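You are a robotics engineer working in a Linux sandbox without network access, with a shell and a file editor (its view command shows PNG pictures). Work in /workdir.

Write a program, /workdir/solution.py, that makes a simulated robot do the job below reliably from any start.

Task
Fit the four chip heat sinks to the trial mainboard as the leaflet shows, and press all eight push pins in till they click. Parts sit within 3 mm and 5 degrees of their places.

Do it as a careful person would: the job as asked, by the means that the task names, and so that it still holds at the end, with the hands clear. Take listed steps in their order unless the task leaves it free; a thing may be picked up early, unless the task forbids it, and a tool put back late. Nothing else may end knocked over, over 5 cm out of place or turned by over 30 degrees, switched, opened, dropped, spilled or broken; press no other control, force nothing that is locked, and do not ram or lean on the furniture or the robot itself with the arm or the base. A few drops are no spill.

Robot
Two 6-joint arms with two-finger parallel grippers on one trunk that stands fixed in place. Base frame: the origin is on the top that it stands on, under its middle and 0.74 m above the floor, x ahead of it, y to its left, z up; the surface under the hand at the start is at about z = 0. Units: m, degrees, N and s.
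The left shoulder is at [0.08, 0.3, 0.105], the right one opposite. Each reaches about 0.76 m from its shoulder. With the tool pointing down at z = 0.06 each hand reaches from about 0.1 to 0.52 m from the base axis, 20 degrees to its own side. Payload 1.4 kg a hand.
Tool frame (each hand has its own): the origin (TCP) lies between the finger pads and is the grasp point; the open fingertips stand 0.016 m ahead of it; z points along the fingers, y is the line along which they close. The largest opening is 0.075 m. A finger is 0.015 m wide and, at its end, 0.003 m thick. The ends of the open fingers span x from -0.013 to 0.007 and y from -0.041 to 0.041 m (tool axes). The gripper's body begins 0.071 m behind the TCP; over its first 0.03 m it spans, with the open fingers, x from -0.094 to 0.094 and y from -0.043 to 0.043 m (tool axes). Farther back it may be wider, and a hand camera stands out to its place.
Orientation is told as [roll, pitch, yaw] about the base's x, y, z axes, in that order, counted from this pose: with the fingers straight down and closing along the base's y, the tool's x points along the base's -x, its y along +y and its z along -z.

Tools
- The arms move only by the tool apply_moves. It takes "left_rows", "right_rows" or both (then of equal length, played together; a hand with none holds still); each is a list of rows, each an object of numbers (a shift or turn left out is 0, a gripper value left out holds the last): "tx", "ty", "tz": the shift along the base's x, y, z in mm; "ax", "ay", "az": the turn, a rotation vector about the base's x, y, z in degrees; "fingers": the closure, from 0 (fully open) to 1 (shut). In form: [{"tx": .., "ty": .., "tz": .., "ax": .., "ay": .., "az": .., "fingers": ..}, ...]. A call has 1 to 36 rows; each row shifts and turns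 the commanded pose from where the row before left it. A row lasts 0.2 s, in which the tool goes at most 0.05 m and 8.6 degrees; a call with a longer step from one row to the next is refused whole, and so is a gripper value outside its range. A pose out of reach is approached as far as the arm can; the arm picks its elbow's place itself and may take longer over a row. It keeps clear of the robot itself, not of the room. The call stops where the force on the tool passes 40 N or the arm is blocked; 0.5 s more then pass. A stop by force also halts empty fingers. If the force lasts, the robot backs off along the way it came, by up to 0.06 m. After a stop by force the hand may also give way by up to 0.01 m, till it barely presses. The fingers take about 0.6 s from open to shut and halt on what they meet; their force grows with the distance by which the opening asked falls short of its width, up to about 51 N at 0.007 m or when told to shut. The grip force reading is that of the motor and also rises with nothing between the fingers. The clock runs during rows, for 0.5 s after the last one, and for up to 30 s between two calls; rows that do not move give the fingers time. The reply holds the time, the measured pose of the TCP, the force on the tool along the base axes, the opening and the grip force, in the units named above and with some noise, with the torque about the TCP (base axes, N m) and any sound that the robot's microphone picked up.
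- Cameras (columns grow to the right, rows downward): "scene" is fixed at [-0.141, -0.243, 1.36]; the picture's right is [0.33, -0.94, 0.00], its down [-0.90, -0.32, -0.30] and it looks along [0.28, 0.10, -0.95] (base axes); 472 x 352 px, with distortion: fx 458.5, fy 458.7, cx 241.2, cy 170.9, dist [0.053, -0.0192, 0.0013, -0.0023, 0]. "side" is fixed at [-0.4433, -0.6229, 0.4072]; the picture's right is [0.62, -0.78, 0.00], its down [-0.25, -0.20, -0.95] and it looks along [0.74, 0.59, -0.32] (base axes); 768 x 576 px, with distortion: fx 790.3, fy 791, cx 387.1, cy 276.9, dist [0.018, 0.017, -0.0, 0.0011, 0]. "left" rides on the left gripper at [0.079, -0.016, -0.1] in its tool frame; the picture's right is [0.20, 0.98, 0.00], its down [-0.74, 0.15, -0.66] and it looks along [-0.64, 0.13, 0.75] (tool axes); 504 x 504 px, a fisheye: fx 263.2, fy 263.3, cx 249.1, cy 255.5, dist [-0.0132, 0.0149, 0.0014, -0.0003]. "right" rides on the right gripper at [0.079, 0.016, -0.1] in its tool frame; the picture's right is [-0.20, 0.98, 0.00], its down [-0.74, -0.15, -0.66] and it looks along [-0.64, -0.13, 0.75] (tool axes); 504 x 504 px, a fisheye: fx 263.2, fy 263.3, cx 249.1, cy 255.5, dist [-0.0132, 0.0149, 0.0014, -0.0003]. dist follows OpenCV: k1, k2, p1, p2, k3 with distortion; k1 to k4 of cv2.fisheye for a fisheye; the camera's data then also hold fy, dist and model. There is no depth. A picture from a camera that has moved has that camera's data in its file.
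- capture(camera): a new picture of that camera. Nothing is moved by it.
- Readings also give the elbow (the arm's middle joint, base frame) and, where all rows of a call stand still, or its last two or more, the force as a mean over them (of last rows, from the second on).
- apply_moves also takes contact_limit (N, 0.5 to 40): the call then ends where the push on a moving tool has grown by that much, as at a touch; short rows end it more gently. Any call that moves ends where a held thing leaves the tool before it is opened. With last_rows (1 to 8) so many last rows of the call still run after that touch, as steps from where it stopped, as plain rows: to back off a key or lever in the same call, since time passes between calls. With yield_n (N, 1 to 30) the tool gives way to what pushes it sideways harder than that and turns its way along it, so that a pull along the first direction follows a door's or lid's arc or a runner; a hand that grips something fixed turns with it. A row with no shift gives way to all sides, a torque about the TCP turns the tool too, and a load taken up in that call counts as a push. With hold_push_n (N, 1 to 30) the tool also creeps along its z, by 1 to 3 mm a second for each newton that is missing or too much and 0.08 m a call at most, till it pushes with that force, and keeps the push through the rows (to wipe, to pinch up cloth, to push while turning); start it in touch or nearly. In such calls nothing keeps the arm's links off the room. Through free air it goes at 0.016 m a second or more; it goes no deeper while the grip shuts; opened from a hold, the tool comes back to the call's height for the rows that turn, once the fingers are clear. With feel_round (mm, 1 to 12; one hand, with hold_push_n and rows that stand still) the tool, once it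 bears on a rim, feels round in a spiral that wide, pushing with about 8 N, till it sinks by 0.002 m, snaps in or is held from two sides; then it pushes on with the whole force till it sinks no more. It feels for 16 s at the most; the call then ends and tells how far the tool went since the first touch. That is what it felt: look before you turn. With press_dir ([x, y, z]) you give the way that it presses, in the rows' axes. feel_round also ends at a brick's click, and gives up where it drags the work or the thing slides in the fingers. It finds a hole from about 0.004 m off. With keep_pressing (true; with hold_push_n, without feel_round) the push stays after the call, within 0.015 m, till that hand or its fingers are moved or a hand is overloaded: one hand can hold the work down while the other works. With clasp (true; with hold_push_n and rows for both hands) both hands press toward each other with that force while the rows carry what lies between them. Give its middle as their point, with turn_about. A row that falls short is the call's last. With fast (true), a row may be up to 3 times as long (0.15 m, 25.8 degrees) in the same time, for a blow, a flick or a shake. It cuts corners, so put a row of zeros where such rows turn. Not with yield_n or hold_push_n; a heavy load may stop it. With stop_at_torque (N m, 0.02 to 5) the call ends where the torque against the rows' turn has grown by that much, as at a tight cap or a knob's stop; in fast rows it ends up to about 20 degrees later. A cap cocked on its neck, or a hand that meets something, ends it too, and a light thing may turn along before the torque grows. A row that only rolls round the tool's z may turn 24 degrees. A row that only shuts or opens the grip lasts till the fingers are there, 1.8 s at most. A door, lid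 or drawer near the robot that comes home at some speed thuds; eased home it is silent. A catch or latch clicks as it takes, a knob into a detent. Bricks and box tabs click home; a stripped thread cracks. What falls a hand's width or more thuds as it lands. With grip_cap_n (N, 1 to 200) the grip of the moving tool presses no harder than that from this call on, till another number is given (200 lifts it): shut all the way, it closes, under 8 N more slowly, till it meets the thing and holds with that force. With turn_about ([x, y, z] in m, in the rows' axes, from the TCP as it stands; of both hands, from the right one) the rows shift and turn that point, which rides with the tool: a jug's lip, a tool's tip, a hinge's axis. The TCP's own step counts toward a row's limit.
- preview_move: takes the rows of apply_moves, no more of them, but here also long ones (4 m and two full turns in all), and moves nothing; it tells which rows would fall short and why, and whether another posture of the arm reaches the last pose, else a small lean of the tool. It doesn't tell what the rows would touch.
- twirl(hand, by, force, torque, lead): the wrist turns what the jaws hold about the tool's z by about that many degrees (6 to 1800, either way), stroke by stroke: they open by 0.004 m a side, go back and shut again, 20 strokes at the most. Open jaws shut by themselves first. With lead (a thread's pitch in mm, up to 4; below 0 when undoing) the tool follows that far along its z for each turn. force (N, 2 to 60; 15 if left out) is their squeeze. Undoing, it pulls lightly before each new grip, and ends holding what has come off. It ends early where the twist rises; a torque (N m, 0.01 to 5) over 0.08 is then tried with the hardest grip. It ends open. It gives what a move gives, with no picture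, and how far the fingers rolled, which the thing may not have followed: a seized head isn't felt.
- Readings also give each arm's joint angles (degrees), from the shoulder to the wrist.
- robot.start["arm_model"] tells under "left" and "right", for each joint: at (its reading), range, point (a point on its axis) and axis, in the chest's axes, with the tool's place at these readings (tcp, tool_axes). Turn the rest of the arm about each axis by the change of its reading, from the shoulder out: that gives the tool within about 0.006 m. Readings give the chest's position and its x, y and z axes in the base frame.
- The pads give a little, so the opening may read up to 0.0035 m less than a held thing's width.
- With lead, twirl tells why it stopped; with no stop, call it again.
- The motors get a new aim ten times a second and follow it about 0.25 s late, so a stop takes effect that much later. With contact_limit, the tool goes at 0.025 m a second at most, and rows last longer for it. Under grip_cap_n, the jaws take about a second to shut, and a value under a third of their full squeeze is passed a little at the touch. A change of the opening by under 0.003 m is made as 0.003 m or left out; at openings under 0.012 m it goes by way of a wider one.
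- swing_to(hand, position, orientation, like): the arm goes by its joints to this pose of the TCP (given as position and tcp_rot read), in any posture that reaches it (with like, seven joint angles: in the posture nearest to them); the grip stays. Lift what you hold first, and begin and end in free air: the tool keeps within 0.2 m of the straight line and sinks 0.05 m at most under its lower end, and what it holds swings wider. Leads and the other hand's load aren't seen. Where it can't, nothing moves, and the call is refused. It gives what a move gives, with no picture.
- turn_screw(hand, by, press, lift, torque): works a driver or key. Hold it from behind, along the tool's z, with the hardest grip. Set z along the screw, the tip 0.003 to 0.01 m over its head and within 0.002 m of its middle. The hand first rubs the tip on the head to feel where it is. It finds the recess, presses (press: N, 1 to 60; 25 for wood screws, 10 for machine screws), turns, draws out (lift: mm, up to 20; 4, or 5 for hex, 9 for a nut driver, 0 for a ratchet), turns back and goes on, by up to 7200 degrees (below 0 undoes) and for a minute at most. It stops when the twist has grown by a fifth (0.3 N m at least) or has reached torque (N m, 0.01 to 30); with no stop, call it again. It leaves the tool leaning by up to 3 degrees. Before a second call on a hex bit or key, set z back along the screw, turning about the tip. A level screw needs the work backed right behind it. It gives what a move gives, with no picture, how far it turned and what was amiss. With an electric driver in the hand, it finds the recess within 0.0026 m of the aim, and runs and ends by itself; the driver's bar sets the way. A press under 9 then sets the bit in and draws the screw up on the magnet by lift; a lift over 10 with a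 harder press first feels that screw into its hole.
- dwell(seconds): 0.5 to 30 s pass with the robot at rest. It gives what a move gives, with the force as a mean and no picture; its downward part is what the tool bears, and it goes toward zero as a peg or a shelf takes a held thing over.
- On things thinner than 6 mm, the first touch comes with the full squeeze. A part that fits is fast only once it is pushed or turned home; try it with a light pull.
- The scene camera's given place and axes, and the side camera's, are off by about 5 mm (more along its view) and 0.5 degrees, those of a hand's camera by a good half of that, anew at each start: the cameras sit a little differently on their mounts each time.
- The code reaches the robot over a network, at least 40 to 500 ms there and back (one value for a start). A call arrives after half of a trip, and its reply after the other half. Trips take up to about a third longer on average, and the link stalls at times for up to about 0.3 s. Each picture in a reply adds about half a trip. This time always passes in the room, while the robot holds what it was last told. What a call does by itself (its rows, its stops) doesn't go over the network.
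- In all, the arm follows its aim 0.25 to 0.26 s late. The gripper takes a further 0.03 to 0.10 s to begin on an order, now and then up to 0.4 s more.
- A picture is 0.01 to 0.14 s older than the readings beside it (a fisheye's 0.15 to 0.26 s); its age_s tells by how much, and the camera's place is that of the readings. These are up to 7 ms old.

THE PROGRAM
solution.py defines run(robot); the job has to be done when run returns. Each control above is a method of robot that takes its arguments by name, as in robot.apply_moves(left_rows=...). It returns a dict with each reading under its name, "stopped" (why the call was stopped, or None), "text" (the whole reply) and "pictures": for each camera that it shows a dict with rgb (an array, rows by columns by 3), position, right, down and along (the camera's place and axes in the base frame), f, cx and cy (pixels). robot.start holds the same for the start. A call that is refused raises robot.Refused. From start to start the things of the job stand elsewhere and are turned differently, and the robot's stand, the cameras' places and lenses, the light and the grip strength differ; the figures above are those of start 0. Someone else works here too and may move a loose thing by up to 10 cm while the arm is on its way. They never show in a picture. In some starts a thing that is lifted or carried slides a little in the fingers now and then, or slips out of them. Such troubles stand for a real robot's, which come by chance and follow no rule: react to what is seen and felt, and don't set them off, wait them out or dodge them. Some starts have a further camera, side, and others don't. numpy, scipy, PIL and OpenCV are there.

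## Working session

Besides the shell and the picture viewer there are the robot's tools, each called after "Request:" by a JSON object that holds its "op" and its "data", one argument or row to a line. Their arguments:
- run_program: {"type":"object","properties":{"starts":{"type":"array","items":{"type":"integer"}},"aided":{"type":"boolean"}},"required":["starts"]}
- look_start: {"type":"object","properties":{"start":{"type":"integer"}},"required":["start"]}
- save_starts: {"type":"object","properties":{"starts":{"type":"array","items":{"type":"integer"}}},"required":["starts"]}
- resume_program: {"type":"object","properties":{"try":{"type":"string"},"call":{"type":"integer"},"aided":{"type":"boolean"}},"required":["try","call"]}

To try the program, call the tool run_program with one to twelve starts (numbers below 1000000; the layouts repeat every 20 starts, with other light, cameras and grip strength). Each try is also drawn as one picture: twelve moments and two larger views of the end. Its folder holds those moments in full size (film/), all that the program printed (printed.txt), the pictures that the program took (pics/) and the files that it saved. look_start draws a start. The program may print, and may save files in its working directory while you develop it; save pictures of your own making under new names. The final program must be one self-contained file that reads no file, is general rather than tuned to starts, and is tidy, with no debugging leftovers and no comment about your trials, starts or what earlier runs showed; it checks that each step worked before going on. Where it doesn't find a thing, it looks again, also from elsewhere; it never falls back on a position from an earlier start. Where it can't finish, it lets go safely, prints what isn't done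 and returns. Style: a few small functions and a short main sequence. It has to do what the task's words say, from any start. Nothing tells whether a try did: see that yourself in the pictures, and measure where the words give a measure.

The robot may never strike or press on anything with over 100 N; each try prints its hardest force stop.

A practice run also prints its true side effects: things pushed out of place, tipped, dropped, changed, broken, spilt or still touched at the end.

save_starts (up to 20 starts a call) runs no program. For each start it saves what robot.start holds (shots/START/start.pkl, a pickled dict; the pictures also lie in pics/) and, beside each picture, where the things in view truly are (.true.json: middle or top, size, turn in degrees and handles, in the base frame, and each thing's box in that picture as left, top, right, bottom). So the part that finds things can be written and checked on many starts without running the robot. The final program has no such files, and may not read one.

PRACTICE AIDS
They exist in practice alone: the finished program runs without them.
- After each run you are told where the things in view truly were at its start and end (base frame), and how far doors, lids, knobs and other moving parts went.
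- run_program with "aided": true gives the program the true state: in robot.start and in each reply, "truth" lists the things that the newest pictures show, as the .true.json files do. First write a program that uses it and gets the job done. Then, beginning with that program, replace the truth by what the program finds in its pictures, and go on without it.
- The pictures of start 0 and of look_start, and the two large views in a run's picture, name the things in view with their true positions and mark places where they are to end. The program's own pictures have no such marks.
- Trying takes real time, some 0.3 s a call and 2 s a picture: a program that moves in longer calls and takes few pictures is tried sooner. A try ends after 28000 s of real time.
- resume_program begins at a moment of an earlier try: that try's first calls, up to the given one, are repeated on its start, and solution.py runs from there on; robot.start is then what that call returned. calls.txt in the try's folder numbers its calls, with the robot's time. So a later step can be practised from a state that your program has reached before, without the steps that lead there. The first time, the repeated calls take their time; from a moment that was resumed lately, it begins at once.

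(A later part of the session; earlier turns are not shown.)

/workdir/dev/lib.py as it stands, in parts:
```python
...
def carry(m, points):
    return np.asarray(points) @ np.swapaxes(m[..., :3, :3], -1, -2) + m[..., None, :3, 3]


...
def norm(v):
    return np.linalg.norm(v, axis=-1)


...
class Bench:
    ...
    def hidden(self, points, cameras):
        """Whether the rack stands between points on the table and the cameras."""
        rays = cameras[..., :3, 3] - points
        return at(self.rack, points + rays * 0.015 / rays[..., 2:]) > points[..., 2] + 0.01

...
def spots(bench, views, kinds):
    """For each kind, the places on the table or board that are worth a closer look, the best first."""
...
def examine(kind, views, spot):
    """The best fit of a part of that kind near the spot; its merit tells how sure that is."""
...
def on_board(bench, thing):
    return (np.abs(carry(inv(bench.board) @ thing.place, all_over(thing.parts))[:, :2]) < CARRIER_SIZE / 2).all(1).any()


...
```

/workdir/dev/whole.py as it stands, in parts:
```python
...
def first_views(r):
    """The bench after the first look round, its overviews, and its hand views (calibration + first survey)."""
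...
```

```bash
cd /workdir && cat > dev/t28.py <<'E'
import sys; sys.path+=['/workdir/dev','/workdir']
from whole import *; from t1 import *
lib.LOG=lambda *a: None
for r in sys.argv[1:]:
    b,ov,vs=first_views(r); b.things=[]
    tr=[t for v in vs for t in (v.r['truth'] or []) if 'pin' in t['name']]; tr=np.unique(np.array([t['centre'] for t in tr]).round(3),axis=0)
    out=[]; pl=spots(b,vs,['pin'])['pin'][:90]
    for k,s in enumerate(pl):
        t=examine('pin',[v for v in vs if not b.hidden(s,v.place)],s)
        if t.merit>0.3:
            d=norm((tr-carry(t.place,[0.01*Z]))[:,:2]); out.append((round(float(t.merit),2),d.argmin() if d.min()<0.012 else -1,k,on_board(b,t)))
    out.sort(reverse=True); seen=set(); T=[]
    for m,i,k,ob in out:
        if i>=0 and i not in seen: seen.add(i); T.append(f"{m}{'b'*int(ob)}#{k}")
    print(r,len(vs),'true',*T[-4:],len(T),'false',*[f"{m}{'b'*int(ob)}" for m,i,k,ob in out if i<0][:5])
E
python dev/t28.py 057_start5{0,1,2,3} 055_start4{6,7,8,9}; grep -A26 "^insert 1.6 \[31" runs/057_start51/log.txt | head -34 | cut -c1-130
```

```text
057_start50 38 true 0.91b#7 0.88#9 0.73#0 0.64b#23 8 false 0.47b 0.42b 0.42b 0.37b 0.35
057_start51 38 true 0.83#20 0.83#17 0.81#71 0.79#75 8 false 0.47b 0.39b 0.39b 0.37b 0.35b
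057_start52 40 true 0.89#22 0.88b#21 0.85#32 0.81#42 8 false 0.42b 0.41b 0.41b 0.39b 0.39b
057_start53 39 true 0.88b#25 0.85#1 0.83b#28 0.79#10 8 false 0.43b 0.39b 0.38b 0.37b 0.36b
055_start46 36 true 0.84#13 0.82#5 0.76#1 0.6#21 8 false 0.54 0.45b 0.4b 0.39b 0.38b
055_start47 38 true 0.88#35 0.83#14 0.76#36 0.72b#15 8 false 0.44b 0.42b 0.41b 0.39b 0.37b
055_start48 39 true 0.9#13 0.89#1 0.88#19 0.87#5 8 false 0.53b 0.43b 0.43b 0.4b 0.38b
055_start49 40 true 0.86#14 0.83#10 0.78#4 0.77#13 8 false 0.39b 0.37b 0.34b 0.33b 0.33b
insert 1.6 [31. 96.] [ 48.44  50.14  47.09  55.39  67.27 -36.04]
  board 0.309 [-2.51 -4.64  2.53 -0.06  0.43  0.15]
  lined True [-0.13 -0.07 15.27]
  press [2.41 3.11 6.61] [4.2, 4.1, 2.8] 0 [ 0.43 -0.44 -0.11]
  in hand 1.0 [ 0.08  0.13  0.16 -0.31 -1.48  0.21]
  pin 0 33.567 [-0.43  0.12 10.58]
insert 1.6 [31. 96.] [ 48.84  51.8   43.53  58.24  68.57 -36.26]
anchor True [-0.2   0.1  -2.1  -0.18  0.19  0.01]
  board 0.309 [-2.1  -4.73  2.94 -0.08  0.46  0.06]
  lined True [-0.17  0.05 12.64]
  press [1.29 0.98 8.54] [3.6, 3.9, 4.3] 0 [ 0.19 -0.44  0.01]
  press [0.56 0.38 6.97] [-3.1, -3.8, 7.2] 0 [-0.01 -0.11 -0.31]
  press [ 0.46 -0.8   5.64] [-2.5, -2.4, 11.5] 0 [-0.31 -0.11 -0.28]
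  press [-0.08 -2.01  3.8 ] [-0.1, 0.5, 18.7] 0 [-0.59 -0.03 -0.27]
  press [-1.12 -3.56  1.36] [-1.5, -1.8, 21.4] 0 [-1.04  0.2  -0.02]
  press [1.08 4.12 6.83] [1.0, 0.5, 3.2] 0 [ 1.   -0.35  0.19]
anchor False [ 1.8   2.6   7.2   1.11 -0.35 -0.12]
  in hand 1.0 [-0.1   0.05  0.12  0.16 -0.55 -0.1 ]
  pin 0 33.015 [-0.53  0.17 10.69]
insert 1.6 [31. 96.] [ 48.9   52.83  41.4   59.88  68.8  -36.31]
  board 0.298 [-1.94 -3.61  2.79 -0.04  0.43  0.13]
  lined True [-0.    0.13 13.62]
  press [-0.72 -0.22  5.83] [2.8, 2.8, 6.4] 0 [-0.11  0.28  0.  ]
  press [-0.55 -1.55  2.76] [-3.8, -2.4, 6.4] 0 [-0.24  0.01  0.05]
  press [-0.71 -2.61  1.47] [-0.5, -1.1, 12.6] 0 [-0.57  0.12 -0.1 ]
  press [-1.54 -4.1  -3.63] [-2.0, -1.8, 15.6] 1 [-1.42  0.74 -0.14]
== fit_pin call 501 cpu 85
pick pin right 354 3.323 [163.96 -72.7    4.85]
  spot 0.969 0.688 [-1.11  0.98 -0.9  -0.83  1.88 -0.41]
  down True
  down [0.59 0.4  0.32] [0.6, -0.4, 4.8]
  held 0.009 [-3.29  0.   11.44]
anchor True [-1.1  -2.4   0.5   0.19  0.46  0.2 ]
  swing 84.716 1.36 22.908 [-1.07  5.43 -5.92]
```

```bash
cd /workdir && wc -l src/*.py && cat build.sh && cat src/a_geometry.py src/b_pictures.py
```

```text
   96 src/a_geometry.py
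  138 src/b_pictures.py
  200 src/c_shapes.py
  231 src/d_arm.py
  228 src/e_bench.py
  121 src/f_calibrate.py
  153 src/g_find.py
  321 src/h_handle.py
  141 src/i_pins.py
   69 src/j_main.py
 1698 total
#!/bin/bash
cd /workdir && cat src/[a-y]_*.py > dev/lib.py
"""Fits four chip heat sinks to a trial mainboard and presses in their eight push pins.

Poses are 4 x 4 matrices in the base frame; most functions also take stacks of them.
"""
from collections import namedtuple
from contextlib import suppress

import cv2
import numpy as np
from scipy import ndimage
from scipy.spatial.transform import Rotation

MM, DEG = 0.001, np.pi / 180
X, Y, Z = np.eye(3)
DOWN = np.diag([-1.0, 1.0, -1.0, 1.0])
SKEW = np.cross(np.eye(3), np.eye(3)[:, None]).reshape(3, 9)


def LOG(*a):
    print(*[round(float(x), 3) if isinstance(x, (float, np.floating)) else x for x in a], file=open("log.txt", "a"))


class Trouble(Exception):
    """A step did not work out."""


# ---------------------------------------------------------------- geometry

def shift(vector):
    m = np.tile(np.eye(4), np.shape(vector)[:-1] + (1, 1))
    m[..., :3, 3] = vector
    return m


def spin(vector):
    """The turn by a rotation vector."""
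    vector = np.asarray(vector, float)
    angle = norm(vector)[..., None, None] + 1e-12
    k = (vector @ SKEW).reshape(vector.shape + (3,)) / angle
    m = shift(0 * vector)
    m[..., :3, :3] += np.sin(angle) * k + (1 - np.cos(angle)) * k @ k
    return m


def twist(x):
    return shift(x[..., :3]) @ spin(x[..., 3:6])


def frame(position, axes):
    m = shift(position)
    m[:3, :3] = Rotation.from_matrix(np.transpose(axes)).as_matrix()
    return m


def flat(x, y, yaw, z=0.0):
    return shift([x, y, z]) @ spin(yaw * Z)


def carry(m, points):
    return np.asarray(points) @ np.swapaxes(m[..., :3, :3], -1, -2) + m[..., None, :3, 3]


def between(a, b):
    """Shift and rotation vector that lead from pose a to pose b."""
    turn = b[..., :3, :3] @ np.swapaxes(a[..., :3, :3], -1, -2)
    vector = Rotation.from_matrix(turn.reshape(-1, 3, 3)).as_rotvec().reshape(turn.shape[:-1])
    return np.concatenate([b[..., :3, 3] - a[..., :3, 3], vector], -1)


def nudged(place, x):
    """The pose shifted, and turned about its own origin, by x along the base's axes."""
    return shift(place[..., :3, 3]) @ twist(x) @ shift(-place[..., :3, 3]) @ place


def norm(v):
    return np.linalg.norm(v, axis=-1)


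def unit(v):
    return v / (norm(v)[..., None] + 1e-12)


def inv(m):
    return np.linalg.inv(m)


def grid(*values):
    """All combinations of the values, one a row."""
    return np.stack(np.meshgrid(*values, indexing="ij"), -1).reshape(-1, len(values))


def linearise(f, x):
    y = f(x)
    return y, np.array([(f(x + 1e-5 * e) - y) / 1e-5 for e in np.eye(len(x))]).T


# ---------------------------------------------------------------- pictures

MAT = np.array([0.62, 0.84, 1.0])  # the colour of the table's mat in white light


def is_mat(rgb, least=1.27):
    r, g, b = np.moveaxis(rgb, -1, 0)
    return (b > least * r) & (g > 1.08 * r) & (b > 1.05 * g) & (b < 1.6 * g) & (b > 55)


def balanced(rgb, casts):
    """The picture without its camera's colour cast; casts gathers what the mat tells of it."""
    mat = rgb[is_mat(rgb, 1.17)]
    if mat.size > 0.1 * rgb.size:
        casts.append(np.percentile(mat / mat[:, 2:], 12, axis=0) / MAT)
    return rgb / np.median(casts or [1], axis=0).astype(np.float32)


class View:
    """A picture with its lens and the pose of its camera."""

    def __init__(self, picture, casts, place=None):
        self.lens = picture
        self.rgb = balanced(cv2.GaussianBlur(picture["rgb"].astype(np.float32), (0, 0), 0.6), casts)
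        self.place = camera_pose(picture) if place is None else place
        rows, columns = self.rgb.shape[:2]
        self.open = np.zeros((rows, columns), np.uint8)
        self.open[4:-4, 4:-4] = 1
        if picture["model"] == "fisheye":
            self.open &= cv2.circle(0 * self.open, (columns // 2, rows // 2), int(0.545 * columns), 1, -1)

    def project(self, points):
        x, y, z = np.moveaxis((points - self.place[:3, 3]) @ self.place[:3, :3], -1, 0)
        lens, k = self.lens, self.lens["dist"]
        if lens["model"] == "fisheye":
            r = np.hypot(x, y) + 1e-12
            t = np.arctan2(r, z)
            s = t * np.polyval([k[3], k[2], k[1], k[0], 1], np.minimum(t * t, 2)) / r
            u, v = x * s, y * s
        else:
            x, y = x / z, y / z
            r = x * x + y * y
            s = np.polyval([k[4], k[1], k[0], 1], np.minimum(r, 2))
            u = x * s + 2 * k[2] * x * y + k[3] * (r + 2 * x * x)
            v = y * s + 2 * k[3] * x * y + k[2] * (r + 2 * y * y)
        return np.stack([lens["f"] * u + lens["cx"], lens["fy"] * v + lens["cy"]], -1)

    def sample(self, uv, image=None):
        image = self.rgb if image is None else image
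        return cv2.remap(image, uv.astype(np.float32), None, cv2.INTER_LINEAR)

    def shows(self, uv):
        u, v = np.moveaxis(np.clip(uv, 0, np.array(self.open.shape[::-1]) - 1).astype(int), -1, 0)
        return self.open[v, u] > 0

    def hide(self, points):
        """Leaves out the part of the picture that a convex body covers."""
        cv2.fillConvexPoly(self.open, cv2.convexHull(self.project(points).round().astype(np.int32)), 0)


def camera_pose(picture):
    return frame(picture["position"], [picture["right"], picture["down"], picture["along"]])


def edge(a, b, outward, colour, n):
    """n rows of point, tangent, outward direction and the step in colour from outside to inside."""
    a, b = np.array(a, float), np.array(b, float)
    points = a + (np.arange(n)[:, None] + 0.5) / n * (b - a)
    return np.c_[points, np.tile(np.r_[unit(b - a), outward, colour], (n, 1))]


def rectangle(centre, size, colour, n, part=0.9):
    half = np.r_[size, 0] / 2
    return np.vstack([edge(centre + half * (s * o - part * t), centre + half * (s * o + part * t), s * o, colour, n)
                      for o, t in ((X, Y), (Y, X)) for s in (-1, 1)])


def circle(centre, radius, colour, n=8):
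    angle = np.arange(n) * 2 * np.pi / n
    out = np.c_[np.cos(angle), np.sin(angle), 0 * angle]
    return np.c_[centre + radius * out, np.cross(Z, out), out, np.tile(colour, (n, 1))]


def find_edges(view, edges, place, reach):
    """Searches across each expected edge; gives the pixels found, the normals and which are real."""
    points = carry(place, edges[:, :3])
    uv = view.project(points)
    along, out = (view.project(points + 1e-4 * edges[:, k:k + 3] @ place[:3, :3].T) - uv for k in (3, 6))
    along = unit(along)
    normal = along[:, ::-1] * [1, -1]
    normal *= np.sign((normal * out).sum(1))[:, None]
    steps = np.arange(-reach - 1, reach + 1.1, 0.5)
    line = uv[:, None] + steps[:, None] * normal[:, None]
    colours = sum(view.sample(line + k * along[:, None]) for k in (-1, 0, 1)) / 3
    profile = (colours * edges[:, None, 9:12]).sum(2)
    fall = (profile[:, :-2] - profile[:, 2:]) / (colours.mean((1, 2))[:, None] + 20)
    fall *= view.shows(line[:, 1:-1])
    k = (fall * (1 - 0.5 * (steps[1:-1] / reach) ** 2))[:, 1:-1].argmax(1) + 1
    a, b, c = (fall[np.arange(len(k)), k + d] for d in (-1, 0, 1))
    offset = steps[k + 1] + 0.5 * np.clip(0.5 * (a - c) / np.minimum(a - 2 * b + c, -1e-6), -1, 1)
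    return uv + offset[:, None] * normal, normal, b > 0.03


def fit(views, edges, place, spread, reaches):
    """Finds the x for which a shape at place(x) lies on the edges in the views.

    edges(view, pose) gives the shape's edges, spread how far x may lie from zero, reaches the
    pixels searched in each round. Gives x, the share of the edges that were found, and x's covariance.
    """
    x, prior = np.zeros(len(spread)), np.diag(np.array(spread, float) ** -2)
    for reach in reaches:
        seen, expected = [], 0
        for view in views:
            rows = edges(view, place(x))
            uv, normal, real = find_edges(view, rows, place(x), reach)
            shown = view.shows(view.project(carry(place(x), rows[:, :3])))
            seen.append((view, rows[real & shown, :3], uv[real & shown], normal[real & shown]))
            expected += max(shown.sum(), len(rows) / 3)

        def misses(x):
            m = place(x)
            return np.concatenate([((v.project(carry(m, p)) - uv) * n).sum(1) for v, p, uv, n in seen])

        for scale in (0.6, 0.3, 0.15):
            r, j = linearise(misses, x)
            weighted = j.T / (1 + (r / (scale * reach + 0.1)) ** 2) / 0.5 ** 2
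            x = x - np.linalg.solve(weighted @ j + prior, weighted @ r + prior @ x)
    return x, (np.abs(misses(x)) < 0.8).sum() / expected, inv(weighted @ j + prior)


def fit_camera(views, edges, place, spread, reaches):
    """Fits a shape that stands still in the views; gives its pose in the camera, the share found and the covariance."""
    camera = views[0].place
    local = inv(camera) @ place
    x, share, covariance = fit(views, edges, lambda x: camera @ twist(x) @ local, np.repeat(spread, 3), reaches)
    return twist(x) @ local, share, covariance
```

```bash
cd /workdir && cat src/c_shapes.py src/d_arm.py
```

```text
# ---------------------------------------------------------------- shapes

CARRIER_TOP, BOARD_TOP, CHIP_TOP = 7.1 * MM, 10.6 * MM, 13.2 * MM
BOARD_SIZE, CARRIER_SIZE = np.array([0.17, 0.24]), np.array([0.2, 0.27])
SINKS = {  # in the leaflet's order: seat on the board, one of the two holes, body
    "black": np.array([[40, 58, 0], [-9, 38, 0], [50, 50, 26]]) * MM,
    "gold": np.array([[42, -60, 0], [4, 33, 0], [40, 40, 18]]) * MM,
    "blue": np.array([[-42, 64, 0], [-2, 31, 0], [36, 36, 24]]) * MM,
    "silver": np.array([[-40, -54, 0], [0, 42, 0], [34, 58, 16]]) * MM,
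}
EAR = np.array([12, 19, 2.5]) * MM
TINTS = {"pin": [1.3, -0.35, -0.35], "black": [0, -0.5, -0.5], "gold": [0.7, 0, -0.7], "blue": [-0.6, -0.6, 0.4],
         "silver": [1, 0, -0.6], "rack": [0.4, -0.3, -0.7]}  # how each differs from the mat
HEAD, POINT = 4.5 * MM, 27.5 * MM  # a pin's ends, from the middle of its head
TIP = 15.5 * MM
FINGER = np.array([  # cross-sections: z, least x, thickness
    [15.5, -8, 2.8], [8, -15.5, 4.1], [0, -23, 5.5], [-12, -34, 7.6], [-30, -53, 15], [-52, -90, 24], [-60, -94, 24]]) * MM
FINGER_FACE = 6 * MM
PINCH = np.array([-2, 0, 11.3]) * MM  # where the fingertips hold a pin's head


def box(foot, size):
    return foot + grid([-0.5, 0.5], [-0.5, 0.5], [0, 1]) * size


def all_over(parts):
    """The corners of convex bodies and the points halfway between them."""
    return np.unique(np.vstack([(part[:, None] + part).reshape(-1, 3) / 2 for part in parts]).round(4), axis=0)


def board_parts():
    parts = [box(0, [*CARRIER_SIZE, CARRIER_TOP]), box(0, [*BOARD_SIZE, BOARD_TOP]),
             box([-0.0774, 0.05, 0], [0.01, 0.051, 0.02]), box([0.078, 0, 0], [0.01, 0.021, 0.022])]
    for foot, hole, body in SINKS.values():
        parts += [box(foot, [*body[:2] - 6 * MM, CHIP_TOP])] + [box(foot + s * hole, [0.01, 0.01, CHIP_TOP]) for s in (1, -1)]
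        for way in grid([-1, 1], [-1, 1], [0]):
            for wall in (np.array([4, 11, 22]) * MM, np.array([11, 4, 22]) * MM):
                parts.append(box(foot + way * (body / 2 + 4.5 * MM - wall / 2), wall))
    return parts


def board_edges(view, place):
    rows = [rectangle(Z * BOARD_TOP, BOARD_SIZE, [-0.7, 1, -0.3], 24),
            rectangle(Z * CARRIER_TOP, CARRIER_SIZE + 0.3 * MM, [0.8, 0, -0.6], 12)]
    for seat, hole, body in SINKS.values():
        seat = seat + CHIP_TOP * Z
        rows.append(rectangle(seat, body[:2] - 13.5 * MM, [0.33, 0.33, 0.33], 4, 0.8))
        rows += [circle(seat + s * hole, 2 * MM, [-0.5, -0.5, 0]) for s in (1, -1)]
    return np.vstack(rows)


def finger_edges(view, place):
    corners = np.array([[6, 0, 15.2], [6, 2.8, 15.2], [6, 7.55, -12], [6, 23.35, -50]]) * MM + Y * view.gap / 2
    rows = []
    for side in (1, -1):
        a, b, c, d = corners * [1, side, 1]
        rows += [edge(0.7 * a + 0.3 * b, 0.3 * a + 0.7 * b, Z, [-0.33] * 3, 3),
                 edge(b, c, side * Y, [-0.33] * 3, 14)[1:-1], edge(c, d, side * Y, [-0.33] * 3, 14)[1:-1]]
    return np.vstack(rows)


def hand_parts(gap):
    """The gripper as convex bodies, each given by its corners in the tool frame."""
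    parts = []
    for side in (1, -1):
        cuts = [grid([x, FINGER_FACE], side * (gap / 2 + np.array([0, thick])), [z]) for z, x, thick in FINGER]
        parts += [np.vstack(pair) for pair in zip(cuts, cuts[1:])]
    return parts + [grid([-0.094, 0.008], [-0.046, 0.046], [-0.06, -0.1]),
                    grid([-0.076, -0.012], [-0.032, 0.032], [-0.1, -0.22])]


def eye_of(view, place):
    return inv(place)[:3] @ view.place[:, 3]


class Sink:
    """A heat sink. Its frame lies in the middle of its underside, with y along the ears."""
    fitted, sure, lies, play = False, 0.25, 0, np.r_[4 * MM, 4 * MM, 2 * MM, np.radians([0.3, 0.3, 8])]

    def __init__(self, kind, place=None):
        self.kind, self.place = kind, place
        seat, hole, self.body = SINKS[kind]
        self.seat = shift(seat + CHIP_TOP * Z)
        self.holes, self.widths = [hole, -hole], self.body[:2]
        self.blocks = [(0 * Z, self.body)] + [(s * (hole - 3.5 * MM * Y), EAR) for s in (1, -1)]
        self.parts = [box(*block) for block in self.blocks]

    def edges(self, view, place):
        eye, rows = eye_of(view, place), []
        for foot, size in self.blocks:
            outline = rectangle(foot, size[:2], TINTS[self.kind], 6, 0.8)
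            outline[:, 2] = size[2] * (((eye - outline[:, :3]) * outline[:, 6:9]).sum(1) < 0)
            rows.append(outline[(size is self.body) | (np.abs(outline[:, 1]) > self.body[1] / 2 + MM)])
        for corner in grid([-0.5, 0.5], [-0.5, 0.5], [0]) * self.body:
            away = np.sign(corner) * ((eye - corner) * corner < 0)
            if norm(away) == 1:
                rows.append(edge(corner, corner + self.body * Z, away, TINTS[self.kind], 6))
        rows = np.vstack(rows + [circle(hole + EAR * Z, 2 * MM, [-0.4] * 3) for hole in self.holes])
        rays = rows[:, None, :3] + unit(eye - rows[:, :3])[:, None] * np.arange(2, 40, 2)[:, None] * MM
        return rows[~(np.abs(rays - self.body * Z / 2) < self.body / 2).all(-1).any(-1)]

    def marks(self):
        """Pairs of points, one on the part and one beside it, in groups that all have to show."""
        rims = [rectangle(foot + size * Z, size[:2], Z, 3, 0.8) for foot, size in self.blocks]
        ears = np.vstack(rims[1:])
        return [(rim[:, :3] - width * rim[:, 6:9], rim[:, :3] + width * rim[:, 6:9])
                for rim, width in ((rims[0], 5 * MM), (ears[np.abs(ears[:, 1]) > self.body[1] / 2 + MM], 3 * MM))]

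    def guesses(self, spot):
        tried = grid(*[np.arange(-12, 13, 4) * MM] * 2, [0], [0], [0], np.arange(0, 180, 7.5) * DEG)
        return shift(spot) @ twist(tried)

    def grasps(self):
        """Tool poses in the part's own frame, with the opening for each and a mark for its hold."""
        yaw, tilt, aside, spare = grid(np.radians([0, 90, 180, 270]), np.radians([-38, -30, -20, -10, 0, 10, 20, 30, 38]),
                                       [0, -8, 8], [7, 14]).T
        height = 5 + 4 * np.abs(tilt) + 3 * (tilt < -35 * DEG)
        tips = spin(np.outer(yaw, Z)) @ shift(np.c_[aside, 0 * yaw, height] * MM) @ spin(np.outer(-tilt, Y))
        over_ears = np.abs(np.cos(yaw)) > 0.5
        marks = -np.abs(tilt) - 0.3 * over_ears - 0.8 * (spare < 9) - 0.6 * (aside != 0)
        return tips @ DOWN @ shift(-TIP * Z), self.body[1 * over_ears] + spare * MM, marks

    def lying(self):
        """The pose in which the held part is laid on the table, but for its place and heading."""
        return np.eye(4)

    def rest(self, place):
        """The pose in which the part is taken from a place: upright, and not under the table."""
        x, y, z = place[:3, 3]
        return flat(x, y, np.arctan2(place[1, 0], place[0, 0]), z * (z > 4 * MM))


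class Rack(Sink):
    """The empty rack for pins that is screwed to the table; like a sink, it is a block with flat ears."""
    kind, holes, body = "rack", [], np.array([66, 124, 18]) * MM
    blocks = [(0 * Z, body), (0 * Z, np.array([66, 146, 2]) * MM)]
    parts = [box(*block) for block in blocks]

    def __init__(self, place):
        self.place = place


class Pin:
    """A push pin. Its frame lies in the middle of its head, with z toward its point."""
    kind, fitted, sure, play = "pin", False, 0.55, np.r_[[3 * MM] * 3, [10 * DEG] * 3]
    widths, lies = np.array([10 * MM, HEAD + POINT]), 5.2 * MM
    parts = [box(z * MM * Z, np.array(size) * MM) for z, size in ((-4.5, [9, 9, 9]), (4.5, [7, 7, 12]), (16.5, [3, 3, 11]))]

    def __init__(self, place=None):
        self.place = place

    def edges(self, view, place, white=TINTS["pin"]):
        eye = eye_of(view, place)
        side = unit(np.cross(Z, eye))
        rows = [edge(MM * (a * Z + s * ra * side), MM * (b * Z + s * rb * side), s * side, white, n)
                for s in (1, -1) for a, ra, b, rb, n in ((-4, 5, 4, 5, 5), (18, 1.6, 24.5, 1.6, 5), (24.5, 1.6, 27, 0.7, 1))]
        rim = circle(-HEAD * Z, 5 * MM, white, 24)
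        rim = rim[rim[:, 6:9] @ unit(eye * [1, 1, 0]) * np.sign(eye[2]) > 0.4]
        rim[:, 6:9] -= Z
        return np.vstack(rows + [rim, edge(0.027 * Z - 0.3 * MM * side, 0.027 * Z + 0.3 * MM * side, Z, white, 2)])

    def held_edges(self, view, place):
        """In the fingers' shade the pin is not bright, but it is still less blue than the table."""
        return self.edges(view, place, [0.9, 0, -0.9])[[*range(5, 11), *range(16, 22), *range(-11, 0)]]

    def marks(self):
        head = np.array([[1, 0, 0.5], [1, 0, -0.5], [-1, 0, 0.5], [-1, 0, -0.5], [0, 0, -1.1], [0, 0, 1.1]]) * MM
        shaft = grid([-1, 1], [0], [8, 12, 15.5, 19, 22, 25]) * MM
        return [(2.5 * head, 7.5 * head), (shaft * [0, 0, 1], shaft * [5.5, 0, 1])]

    def guesses(self, spot):
        tried = grid(*[[-1.5 * MM, 1.5 * MM]] * 2, [4 * MM, 8 * MM], [0], [0], np.arange(0, 360, 7.5) * DEG)
        return (shift(spot) @ twist(tried)[:, None] @ spin(np.radians([[80], [97], [115]]) * X)).reshape(-1, 4, 4)

    def grasps(self):
        """Tool poses in the part's own frame, with the opening for each and a mark for its hold."""
        angle, roll, depth, gap = grid(np.radians([-115, -100, -85, -70, -55, 45, 55, 70, 85, 100, 115]),
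                                       np.radians([-36, -24, -12, 0, 12, 24, 36]), [0, 1.2, 2.4], [15, 20]).T
        poses = spin(np.outer(roll + np.pi * (angle < 0), Z)) @ spin(np.outer(-angle, Y)) @ shift(np.outer(depth, -MM * Z) - PINCH)
        across = poses, gap * MM, -np.abs(roll) - 0.7 * np.abs(np.abs(angle) - 80 * DEG) - 0.4 * depth - 0.6 * (gap < 18)
        return tuple(map(np.concatenate, zip(across, self.grasps_by_ends())))

    def grasps_by_ends(self):
        """The same for a pin with no room at its sides."""
        way, lean, aside, depth = grid([-1, 1], np.radians([-30, -20, -10, 0, 10, 20, 30]), [-4, 0, 3, 9], [1.2, 2.4]).T
        poses = spin(np.outer(lean, Z)) @ spin(np.outer(way, 90 * DEG * X)) @ spin(-90 * DEG * Y)
        poses = shift((POINT - HEAD) / 2 * Z) @ poses @ shift(-np.c_[aside, 0 * way, depth] * MM - PINCH)
        return poses, 0 * way + HEAD + POINT + 8 * MM, -1.5 - np.abs(lean) - 0.1 * np.abs(aside) - 0.4 * depth

    def lying(self):
        """The pose in which the held part is laid on the table, but for its place and heading."""
        x, y, z = self.held[2, :3]
        pitch = min(85 * DEG, np.arccos(z) + 35 * DEG)
        return shift(max(self.lies, 0.03 * np.cos(pitch)) * Z) @ spin((np.pi - pitch) * Y) @ spin(-np.arctan2(y, x) * Z)

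    def rest(self, place):
        """The pose in which the part is taken from a place: with its x upward, and not under the table."""
        axis = place[:3, 2]
        side = unit(np.cross(axis, Z))
        return frame(np.maximum(place[:3, 3], [-1, -1, self.lies]), [np.cross(side, axis), side, axis])
# ---------------------------------------------------------------- arms

JOINTS = [0, 1, 3, 4, 5, 6]
BACKLASH = np.array([0.15, 0.03, 0.02, 0.02, 0.08, 0.05]) * DEG
SAG = np.array([0, 0.045, 0.16, 0.16, 0.4, 0]) * DEG
LEAD = np.array([[-0.2, -0.85, -0.6, -0.25, -0.4, -0.35], [0.2, 0.25, 0.5, 0.5, 0.3, 0.3]]) * DEG
SCATTER = np.array([0.1, 0.16, 0.2, 0.16, 0.14, 0.15]) * DEG
GIVE = 1 / np.array([80, 80, 80, 10, 10, 10]) + SAG  # of the joints, per newton metre
JOINT_SETS = grid(*[[0, 1]] * 6)
STILL = [{"tx": 0.0}]


def row_of(step):
    return dict(zip(("tx", "ty", "tz", "ax", "ay", "az"), (step / np.repeat([MM, DEG], 3)).tolist()))


class Arm:
    """One arm. Its q are the true angles of the links, which differ from those of the motors."""

    def __init__(self, robot, hand):
        model, chest = robot.start["arm_model"][hand], np.array(robot.start["chest position"])
        self.robot, self.hand = robot, hand
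        self.side = 1 if hand == "left" else -1
        self.zero = np.radians(model["at"])[JOINTS]
        self.limits = np.radians(model["range"])[JOINTS].T
        self.pivots = np.array(model["point"])[JOINTS] + chest
        self.axes = unit(np.array(model["axis"])[JOINTS])
        self.zero_tool = frame(model["tcp"] + chest, model["tool_axes"])
        self.load, self.clicks, self.aim_known, self.casts = None, 0, True, []
        self.errors = np.zeros(24)  # six each: joint offsets, joint sag, camera mount, base
        self.lead, self.slack, self.motors = LEAD.copy(), np.zeros(6), self.zero
        self.read(robot.start)
        self.aim = self.told
        self.given_mount = inv(self.told) @ camera_pose(robot.start["pictures"][hand])

    def chain(self, q):
        """The tool's pose, its Jacobian and the places of the joints."""
        m, pivots, axes = self.base, [], []
        turns = shift(self.pivots) @ spin((q - self.zero)[..., None] * self.axes) @ shift(-self.pivots)
        for k in range(6):
            m = m @ turns[..., k, :, :]
            pivots.append(m[..., :3, :3] @ self.pivots[k] + m[..., :3, 3])
            axes.append(m[..., :3, :3] @ self.axes[k])
        m, pivots, axes = m @ self.zero_tool, np.stack(pivots, -2), np.stack(axes, -2)
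        jacobian = np.concatenate([np.cross(axes, m[..., None, :3, 3] - pivots), axes], -1)
        return m, np.swapaxes(jacobian, -1, -2), pivots

    def solve(self, goal, near=None):
        """Joint angles for tool poses; NaN where there are none."""
        q = np.zeros(goal.shape[:-2] + (6,)) + (self.zero if near is None else near)
        if near is None:
            out = goal[..., :3, 3] - self.pivots[0]
            q[..., 0] = self.axes[0, 2] * np.arctan2(out[..., 1], out[..., 0])
        for _ in range(18):
            tool, j, _ = self.chain(q)
            miss, jt = between(tool, goal), np.swapaxes(j, -1, -2)
            if norm(miss).max() < 1e-6:
                break
            step = np.linalg.solve(jt @ j + 1e-5 * np.eye(6), jt @ miss[..., None])[..., 0]
            q += step / np.maximum(1, np.abs(step).max(-1, keepdims=True) / 0.5)
        return np.where(norm(miss)[..., None] < 1e-4, q, np.nan)

    def bend(self, q):
        """By how much the links stand off their motors: fixed offsets and the sag under their weight."""
        tool, j, p = self.chain(q)
        centres = np.stack([(p[..., 1, :] + p[..., 2, :]) / 2, (p[..., 2, :] + p[..., 3, :]) / 2, p[..., 4, :],
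                            (tool @ [-0.044, 0, -0.09, 1])[..., :3]], -2)
        weights = 9.81 * np.array([1, 1, 0.45, 0.9]) * (np.arange(6)[:, None] <= [1, 2, 3, 5])
        levers = weights @ centres - weights.sum(1)[:, None] * p
        torque = j[..., 4, :] * levers[..., 0] - j[..., 3, :] * levers[..., 1]
        return self.errors[:6] + (SAG + self.errors[6:12]) * torque

    def margin(self, q):
        """How far the motors stay from the ends of their ranges."""
        motors = q - self.errors[:6]
        return np.nan_to_num(np.minimum(motors - self.limits[0], self.limits[1] - motors).min(-1), nan=-1)

    @property
    def q(self):
        return self.motors - self.slack + self.bend(self.motors)

    @property
    def tool(self):
        return self.chain(self.q)[0]

    @property
    def mount(self):
        return self.given_mount @ twist(self.errors[12:18])

    @property
    def base(self):
        return shift(self.pivots[0]) @ twist(self.errors[18:]) @ shift(-self.pivots[0])

    def body(self, gap):
        """Points all over the gripper and its camera, in the tool frame."""
        return all_over(hand_parts(gap) + [self.mount[:3, 3] + grid(*[[-0.016, 0.016]] * 3)])

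    def laden(self):
        """The same for the gripper as it stands, with what it holds."""
        held = all_over(carry(self.load.held, self.load.parts)) if self.load else np.zeros((0, 3))
        return np.vstack([self.body(self.gap), held])

    def read(self, reply):
        turn = Rotation.from_euler("xyz", reply[self.hand + "_tcp_rot"], degrees=True)
        self.told = shift(reply[self.hand + "_position"]) @ spin(turn.as_rotvec()) @ DOWN
        rounded = np.radians(reply[self.hand + "_joint angles"])[JOINTS]
        motors = self.solve(self.base @ self.told, rounded)
        motors = motors if np.abs(motors - rounded).max() < DEG else rounded
        self.slack = np.clip(self.slack + motors - self.motors, -BACKLASH, BACKLASH)
        self.motors, self.gap, self.reply = motors, reply[self.hand + "_finger_gap"], reply

    def play(self, rows, **options):
        for k in range(0, len(rows), 36):
            self.read(self.robot.apply_moves(**{self.hand + "_rows": rows[k:k + 36]}, **options))
            self.clicks += "snap" in self.reply["text"] or "click" in self.reply["text"].partition("heard:")[2]
            if self.reply["stopped"] or "out of reach" in self.reply["text"]:
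                self.aim, self.aim_known = self.told, False
                return False
        return True

    def aims_for(self, path, lead):
        """The motors' angles along a path, and the poses to command for them, beginning with the present one."""
        aims = path - self.bend(path - self.errors[:6]) + lead
        return aims, np.concatenate([[self.aim], inv(self.base) @ self.chain(np.clip(aims, *self.limits))[0]])

    def may_reach(self, above, goal, spare):
        """Asks whether the robot, which keeps clear of itself, would go from that posture down to the pose and beyond."""
        q = self.solve(shift(spare * (unit((self.pivots[0] - goal[:3, 3]) * [1, 1, 0]) - Z)) @ goal, above)
        if np.isnan(q).any():
            return False
        poses = self.aims_for(np.vstack([np.linspace(self.q, above, 12)[1:], q]), self.lead.mean(0))[1]
        reply = self.robot.preview_move(**{self.hand + "_rows": list(map(row_of, between(poses[:-1], poses[1:])))})
        return "12" not in reply.get(self.hand + " hand would fall short", "").partition("(")[0]

    def follow(self, path, rest=2, **options):
        """Moves through joint angles, aiming ahead of each joint by what its friction will hold back."""
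        path = np.vstack([self.q, path])
        moves = np.diff(path, axis=0)
        ways = np.sign(moves) * (np.abs(moves) > 1e-6) * (np.ptp(path, axis=0) > 0.03 * DEG)
        lead = np.where(ways == 0, self.lead.mean(0) + self.slack,
                        np.where(ways > 0, self.lead[1] + BACKLASH, self.lead[0] - BACKLASH))
        aims, poses = self.aims_for(path[1:], lead)
        rows = []
        for step in between(poses[:-1], poses[1:]):
            n = int(max(norm(step[:3]) / (48 * MM), norm(step[3:]) / (8.4 * DEG))) + 1
            rows += [row_of(step / n)] * n
        self.aim = poses[-1]
        before, done = self.motors, self.play(rows + STILL * rest, **options)
        for k in np.flatnonzero((self.aim_known and not options) & (ways[-1] * (self.motors - before) > 0.25 * DEG)):
            way = int(ways[-1, k] > 0)
            self.lead[way, k] += 0.2 * np.clip(aims[-1, k] - self.motors[k] - self.lead[way, k], -0.4 * DEG, 0.4 * DEG)
        self.lead = np.clip(self.lead, LEAD - 0.4 * DEG, LEAD + 0.4 * DEG)
        return done

    def anchor(self):
        """A stop, or a move that the robot cuts short, shifts its aim; a move by the joints sets it anew."""
        turn = Rotation.from_matrix((self.aim @ DOWN)[:3, :3]).as_euler("xyz", degrees=True)
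        with suppress(self.robot.Refused):
            before = self.told
            self.read(self.robot.swing_to(hand=self.hand, position=self.aim[:3, 3].tolist(), orientation=turn.tolist(),
                                          like=self.reply[self.hand + "_joint angles"]))
            if norm(between(before, self.told)[:3]) > 1.5 * MM: LOG("anchor", self.aim_known, between(before, self.told) / np.repeat([MM, DEG], 3))
            self.aim_known = True

    def glide(self, goal, pace=8 * MM, **options):
        """Moves the tool along a straight line."""
        step = between(self.tool, goal)
        n = int(max(norm(step[:3]) / pace, norm(step[3:]) / (3 * DEG))) + 1
        path = self.solve(nudged(self.tool, np.linspace(step / n, step, n)), self.q)
        if self.margin(path).min() < -0.5 * DEG or not (self.follow(path, **options) or options):
            raise Trouble(f"the {self.hand} arm cannot go straight there")

    def rise(self, height):
        """Lifts the tool straight up to a height, or as far as the joints allow."""
        lift = height - self.tool[2, 3]
        path = self.solve(shift(np.outer(np.linspace(0, lift, int(abs(lift) / (8 * MM)) + 2)[1:], Z)) @ self.tool, self.q)
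        path = path[np.cumprod(self.margin(path) > -0.5 * DEG) > 0]
        if lift > 0 and len(path):
            self.follow(path)

    def jacobian(self, q, point):
        tool, j, _ = self.chain(q)
        return np.vstack([j[:3] + np.cross(j[3:].T, tool[:3, :3] @ point).T, j[3:]])

    def settle(self, goal, point=TIP * Z, within=0.45 * MM, tries=8):
        """Brings a point of the tool exactly over its place, moving as few joints as will do."""
        owed, weights = np.zeros(6), np.array([1, 1, 0.3, 0.025, 0.025, 0.025])
        for _ in range(tries):
            miss = between(self.tool @ shift(point), goal @ shift(point)) * weights
            if norm(miss[:3]) < within and norm(miss[3:]) < 1.5 * within:
                return True
            j = weights[:, None] * self.jacobian(self.q, point) * JOINT_SETS[:, None]
            steps = np.linalg.pinv(j) @ miss
            cost = norm((j @ steps[..., None])[..., 0] - miss) ** 2 + 0.5 * ((j * SCATTER) ** 2).sum((1, 2))
            step = steps[1 + cost[1:].argmin()]
            aim = self.q + step + 0.5 * owed * (owed * step > 1e-9)
            if not self.follow([aim]):
                raise Trouble(f"the {self.hand} arm was stopped while lining up")
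            owed = np.clip(aim - self.q, -0.5 * DEG, 0.5 * DEG)
        return False

    def press(self, goal, point, force):
        """Aims each soft joint so far beyond the pose that a point of the tool presses straight down."""
        q = self.solve(goal, self.q)
        if np.isnan(q).any():
            raise Trouble(f"the {self.hand} arm cannot press there")
        self.follow([q - force * GIVE * self.jacobian(q, point)[2]], contact_limit=25)

    def off(self, goal, point=TIP * Z):
        """Where a point of the tool stands, counted from its place at the goal."""
        return carry(self.tool, [point])[0] - carry(goal, [point])[0]

    def holds(self):
        return bool(self.load) and (np.abs(self.gap + 1.5 * MM - self.load.widths) < 3 * MM).any()

    def grip(self, gap, force=200):
        self.play([{"fingers": float(np.clip(1 - gap / 0.075, 0, 1))}] + STILL, grip_cap_n=force)

    def look(self):
        view = View(self.robot.capture(camera=self.hand)["pictures"][self.hand], self.casts, self.tool @ self.mount)
        view.gap, view.arm, view.motors, view.slack = self.gap, self, self.motors, self.slack
        return view


def hide_fingers(view):
    tool = view.place @ inv(view.arm.mount)
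    for part in hand_parts(view.gap):
        view.hide(carry(tool, part + 0.7 * MM * np.sign(part - part.mean(0))))
    return view
```

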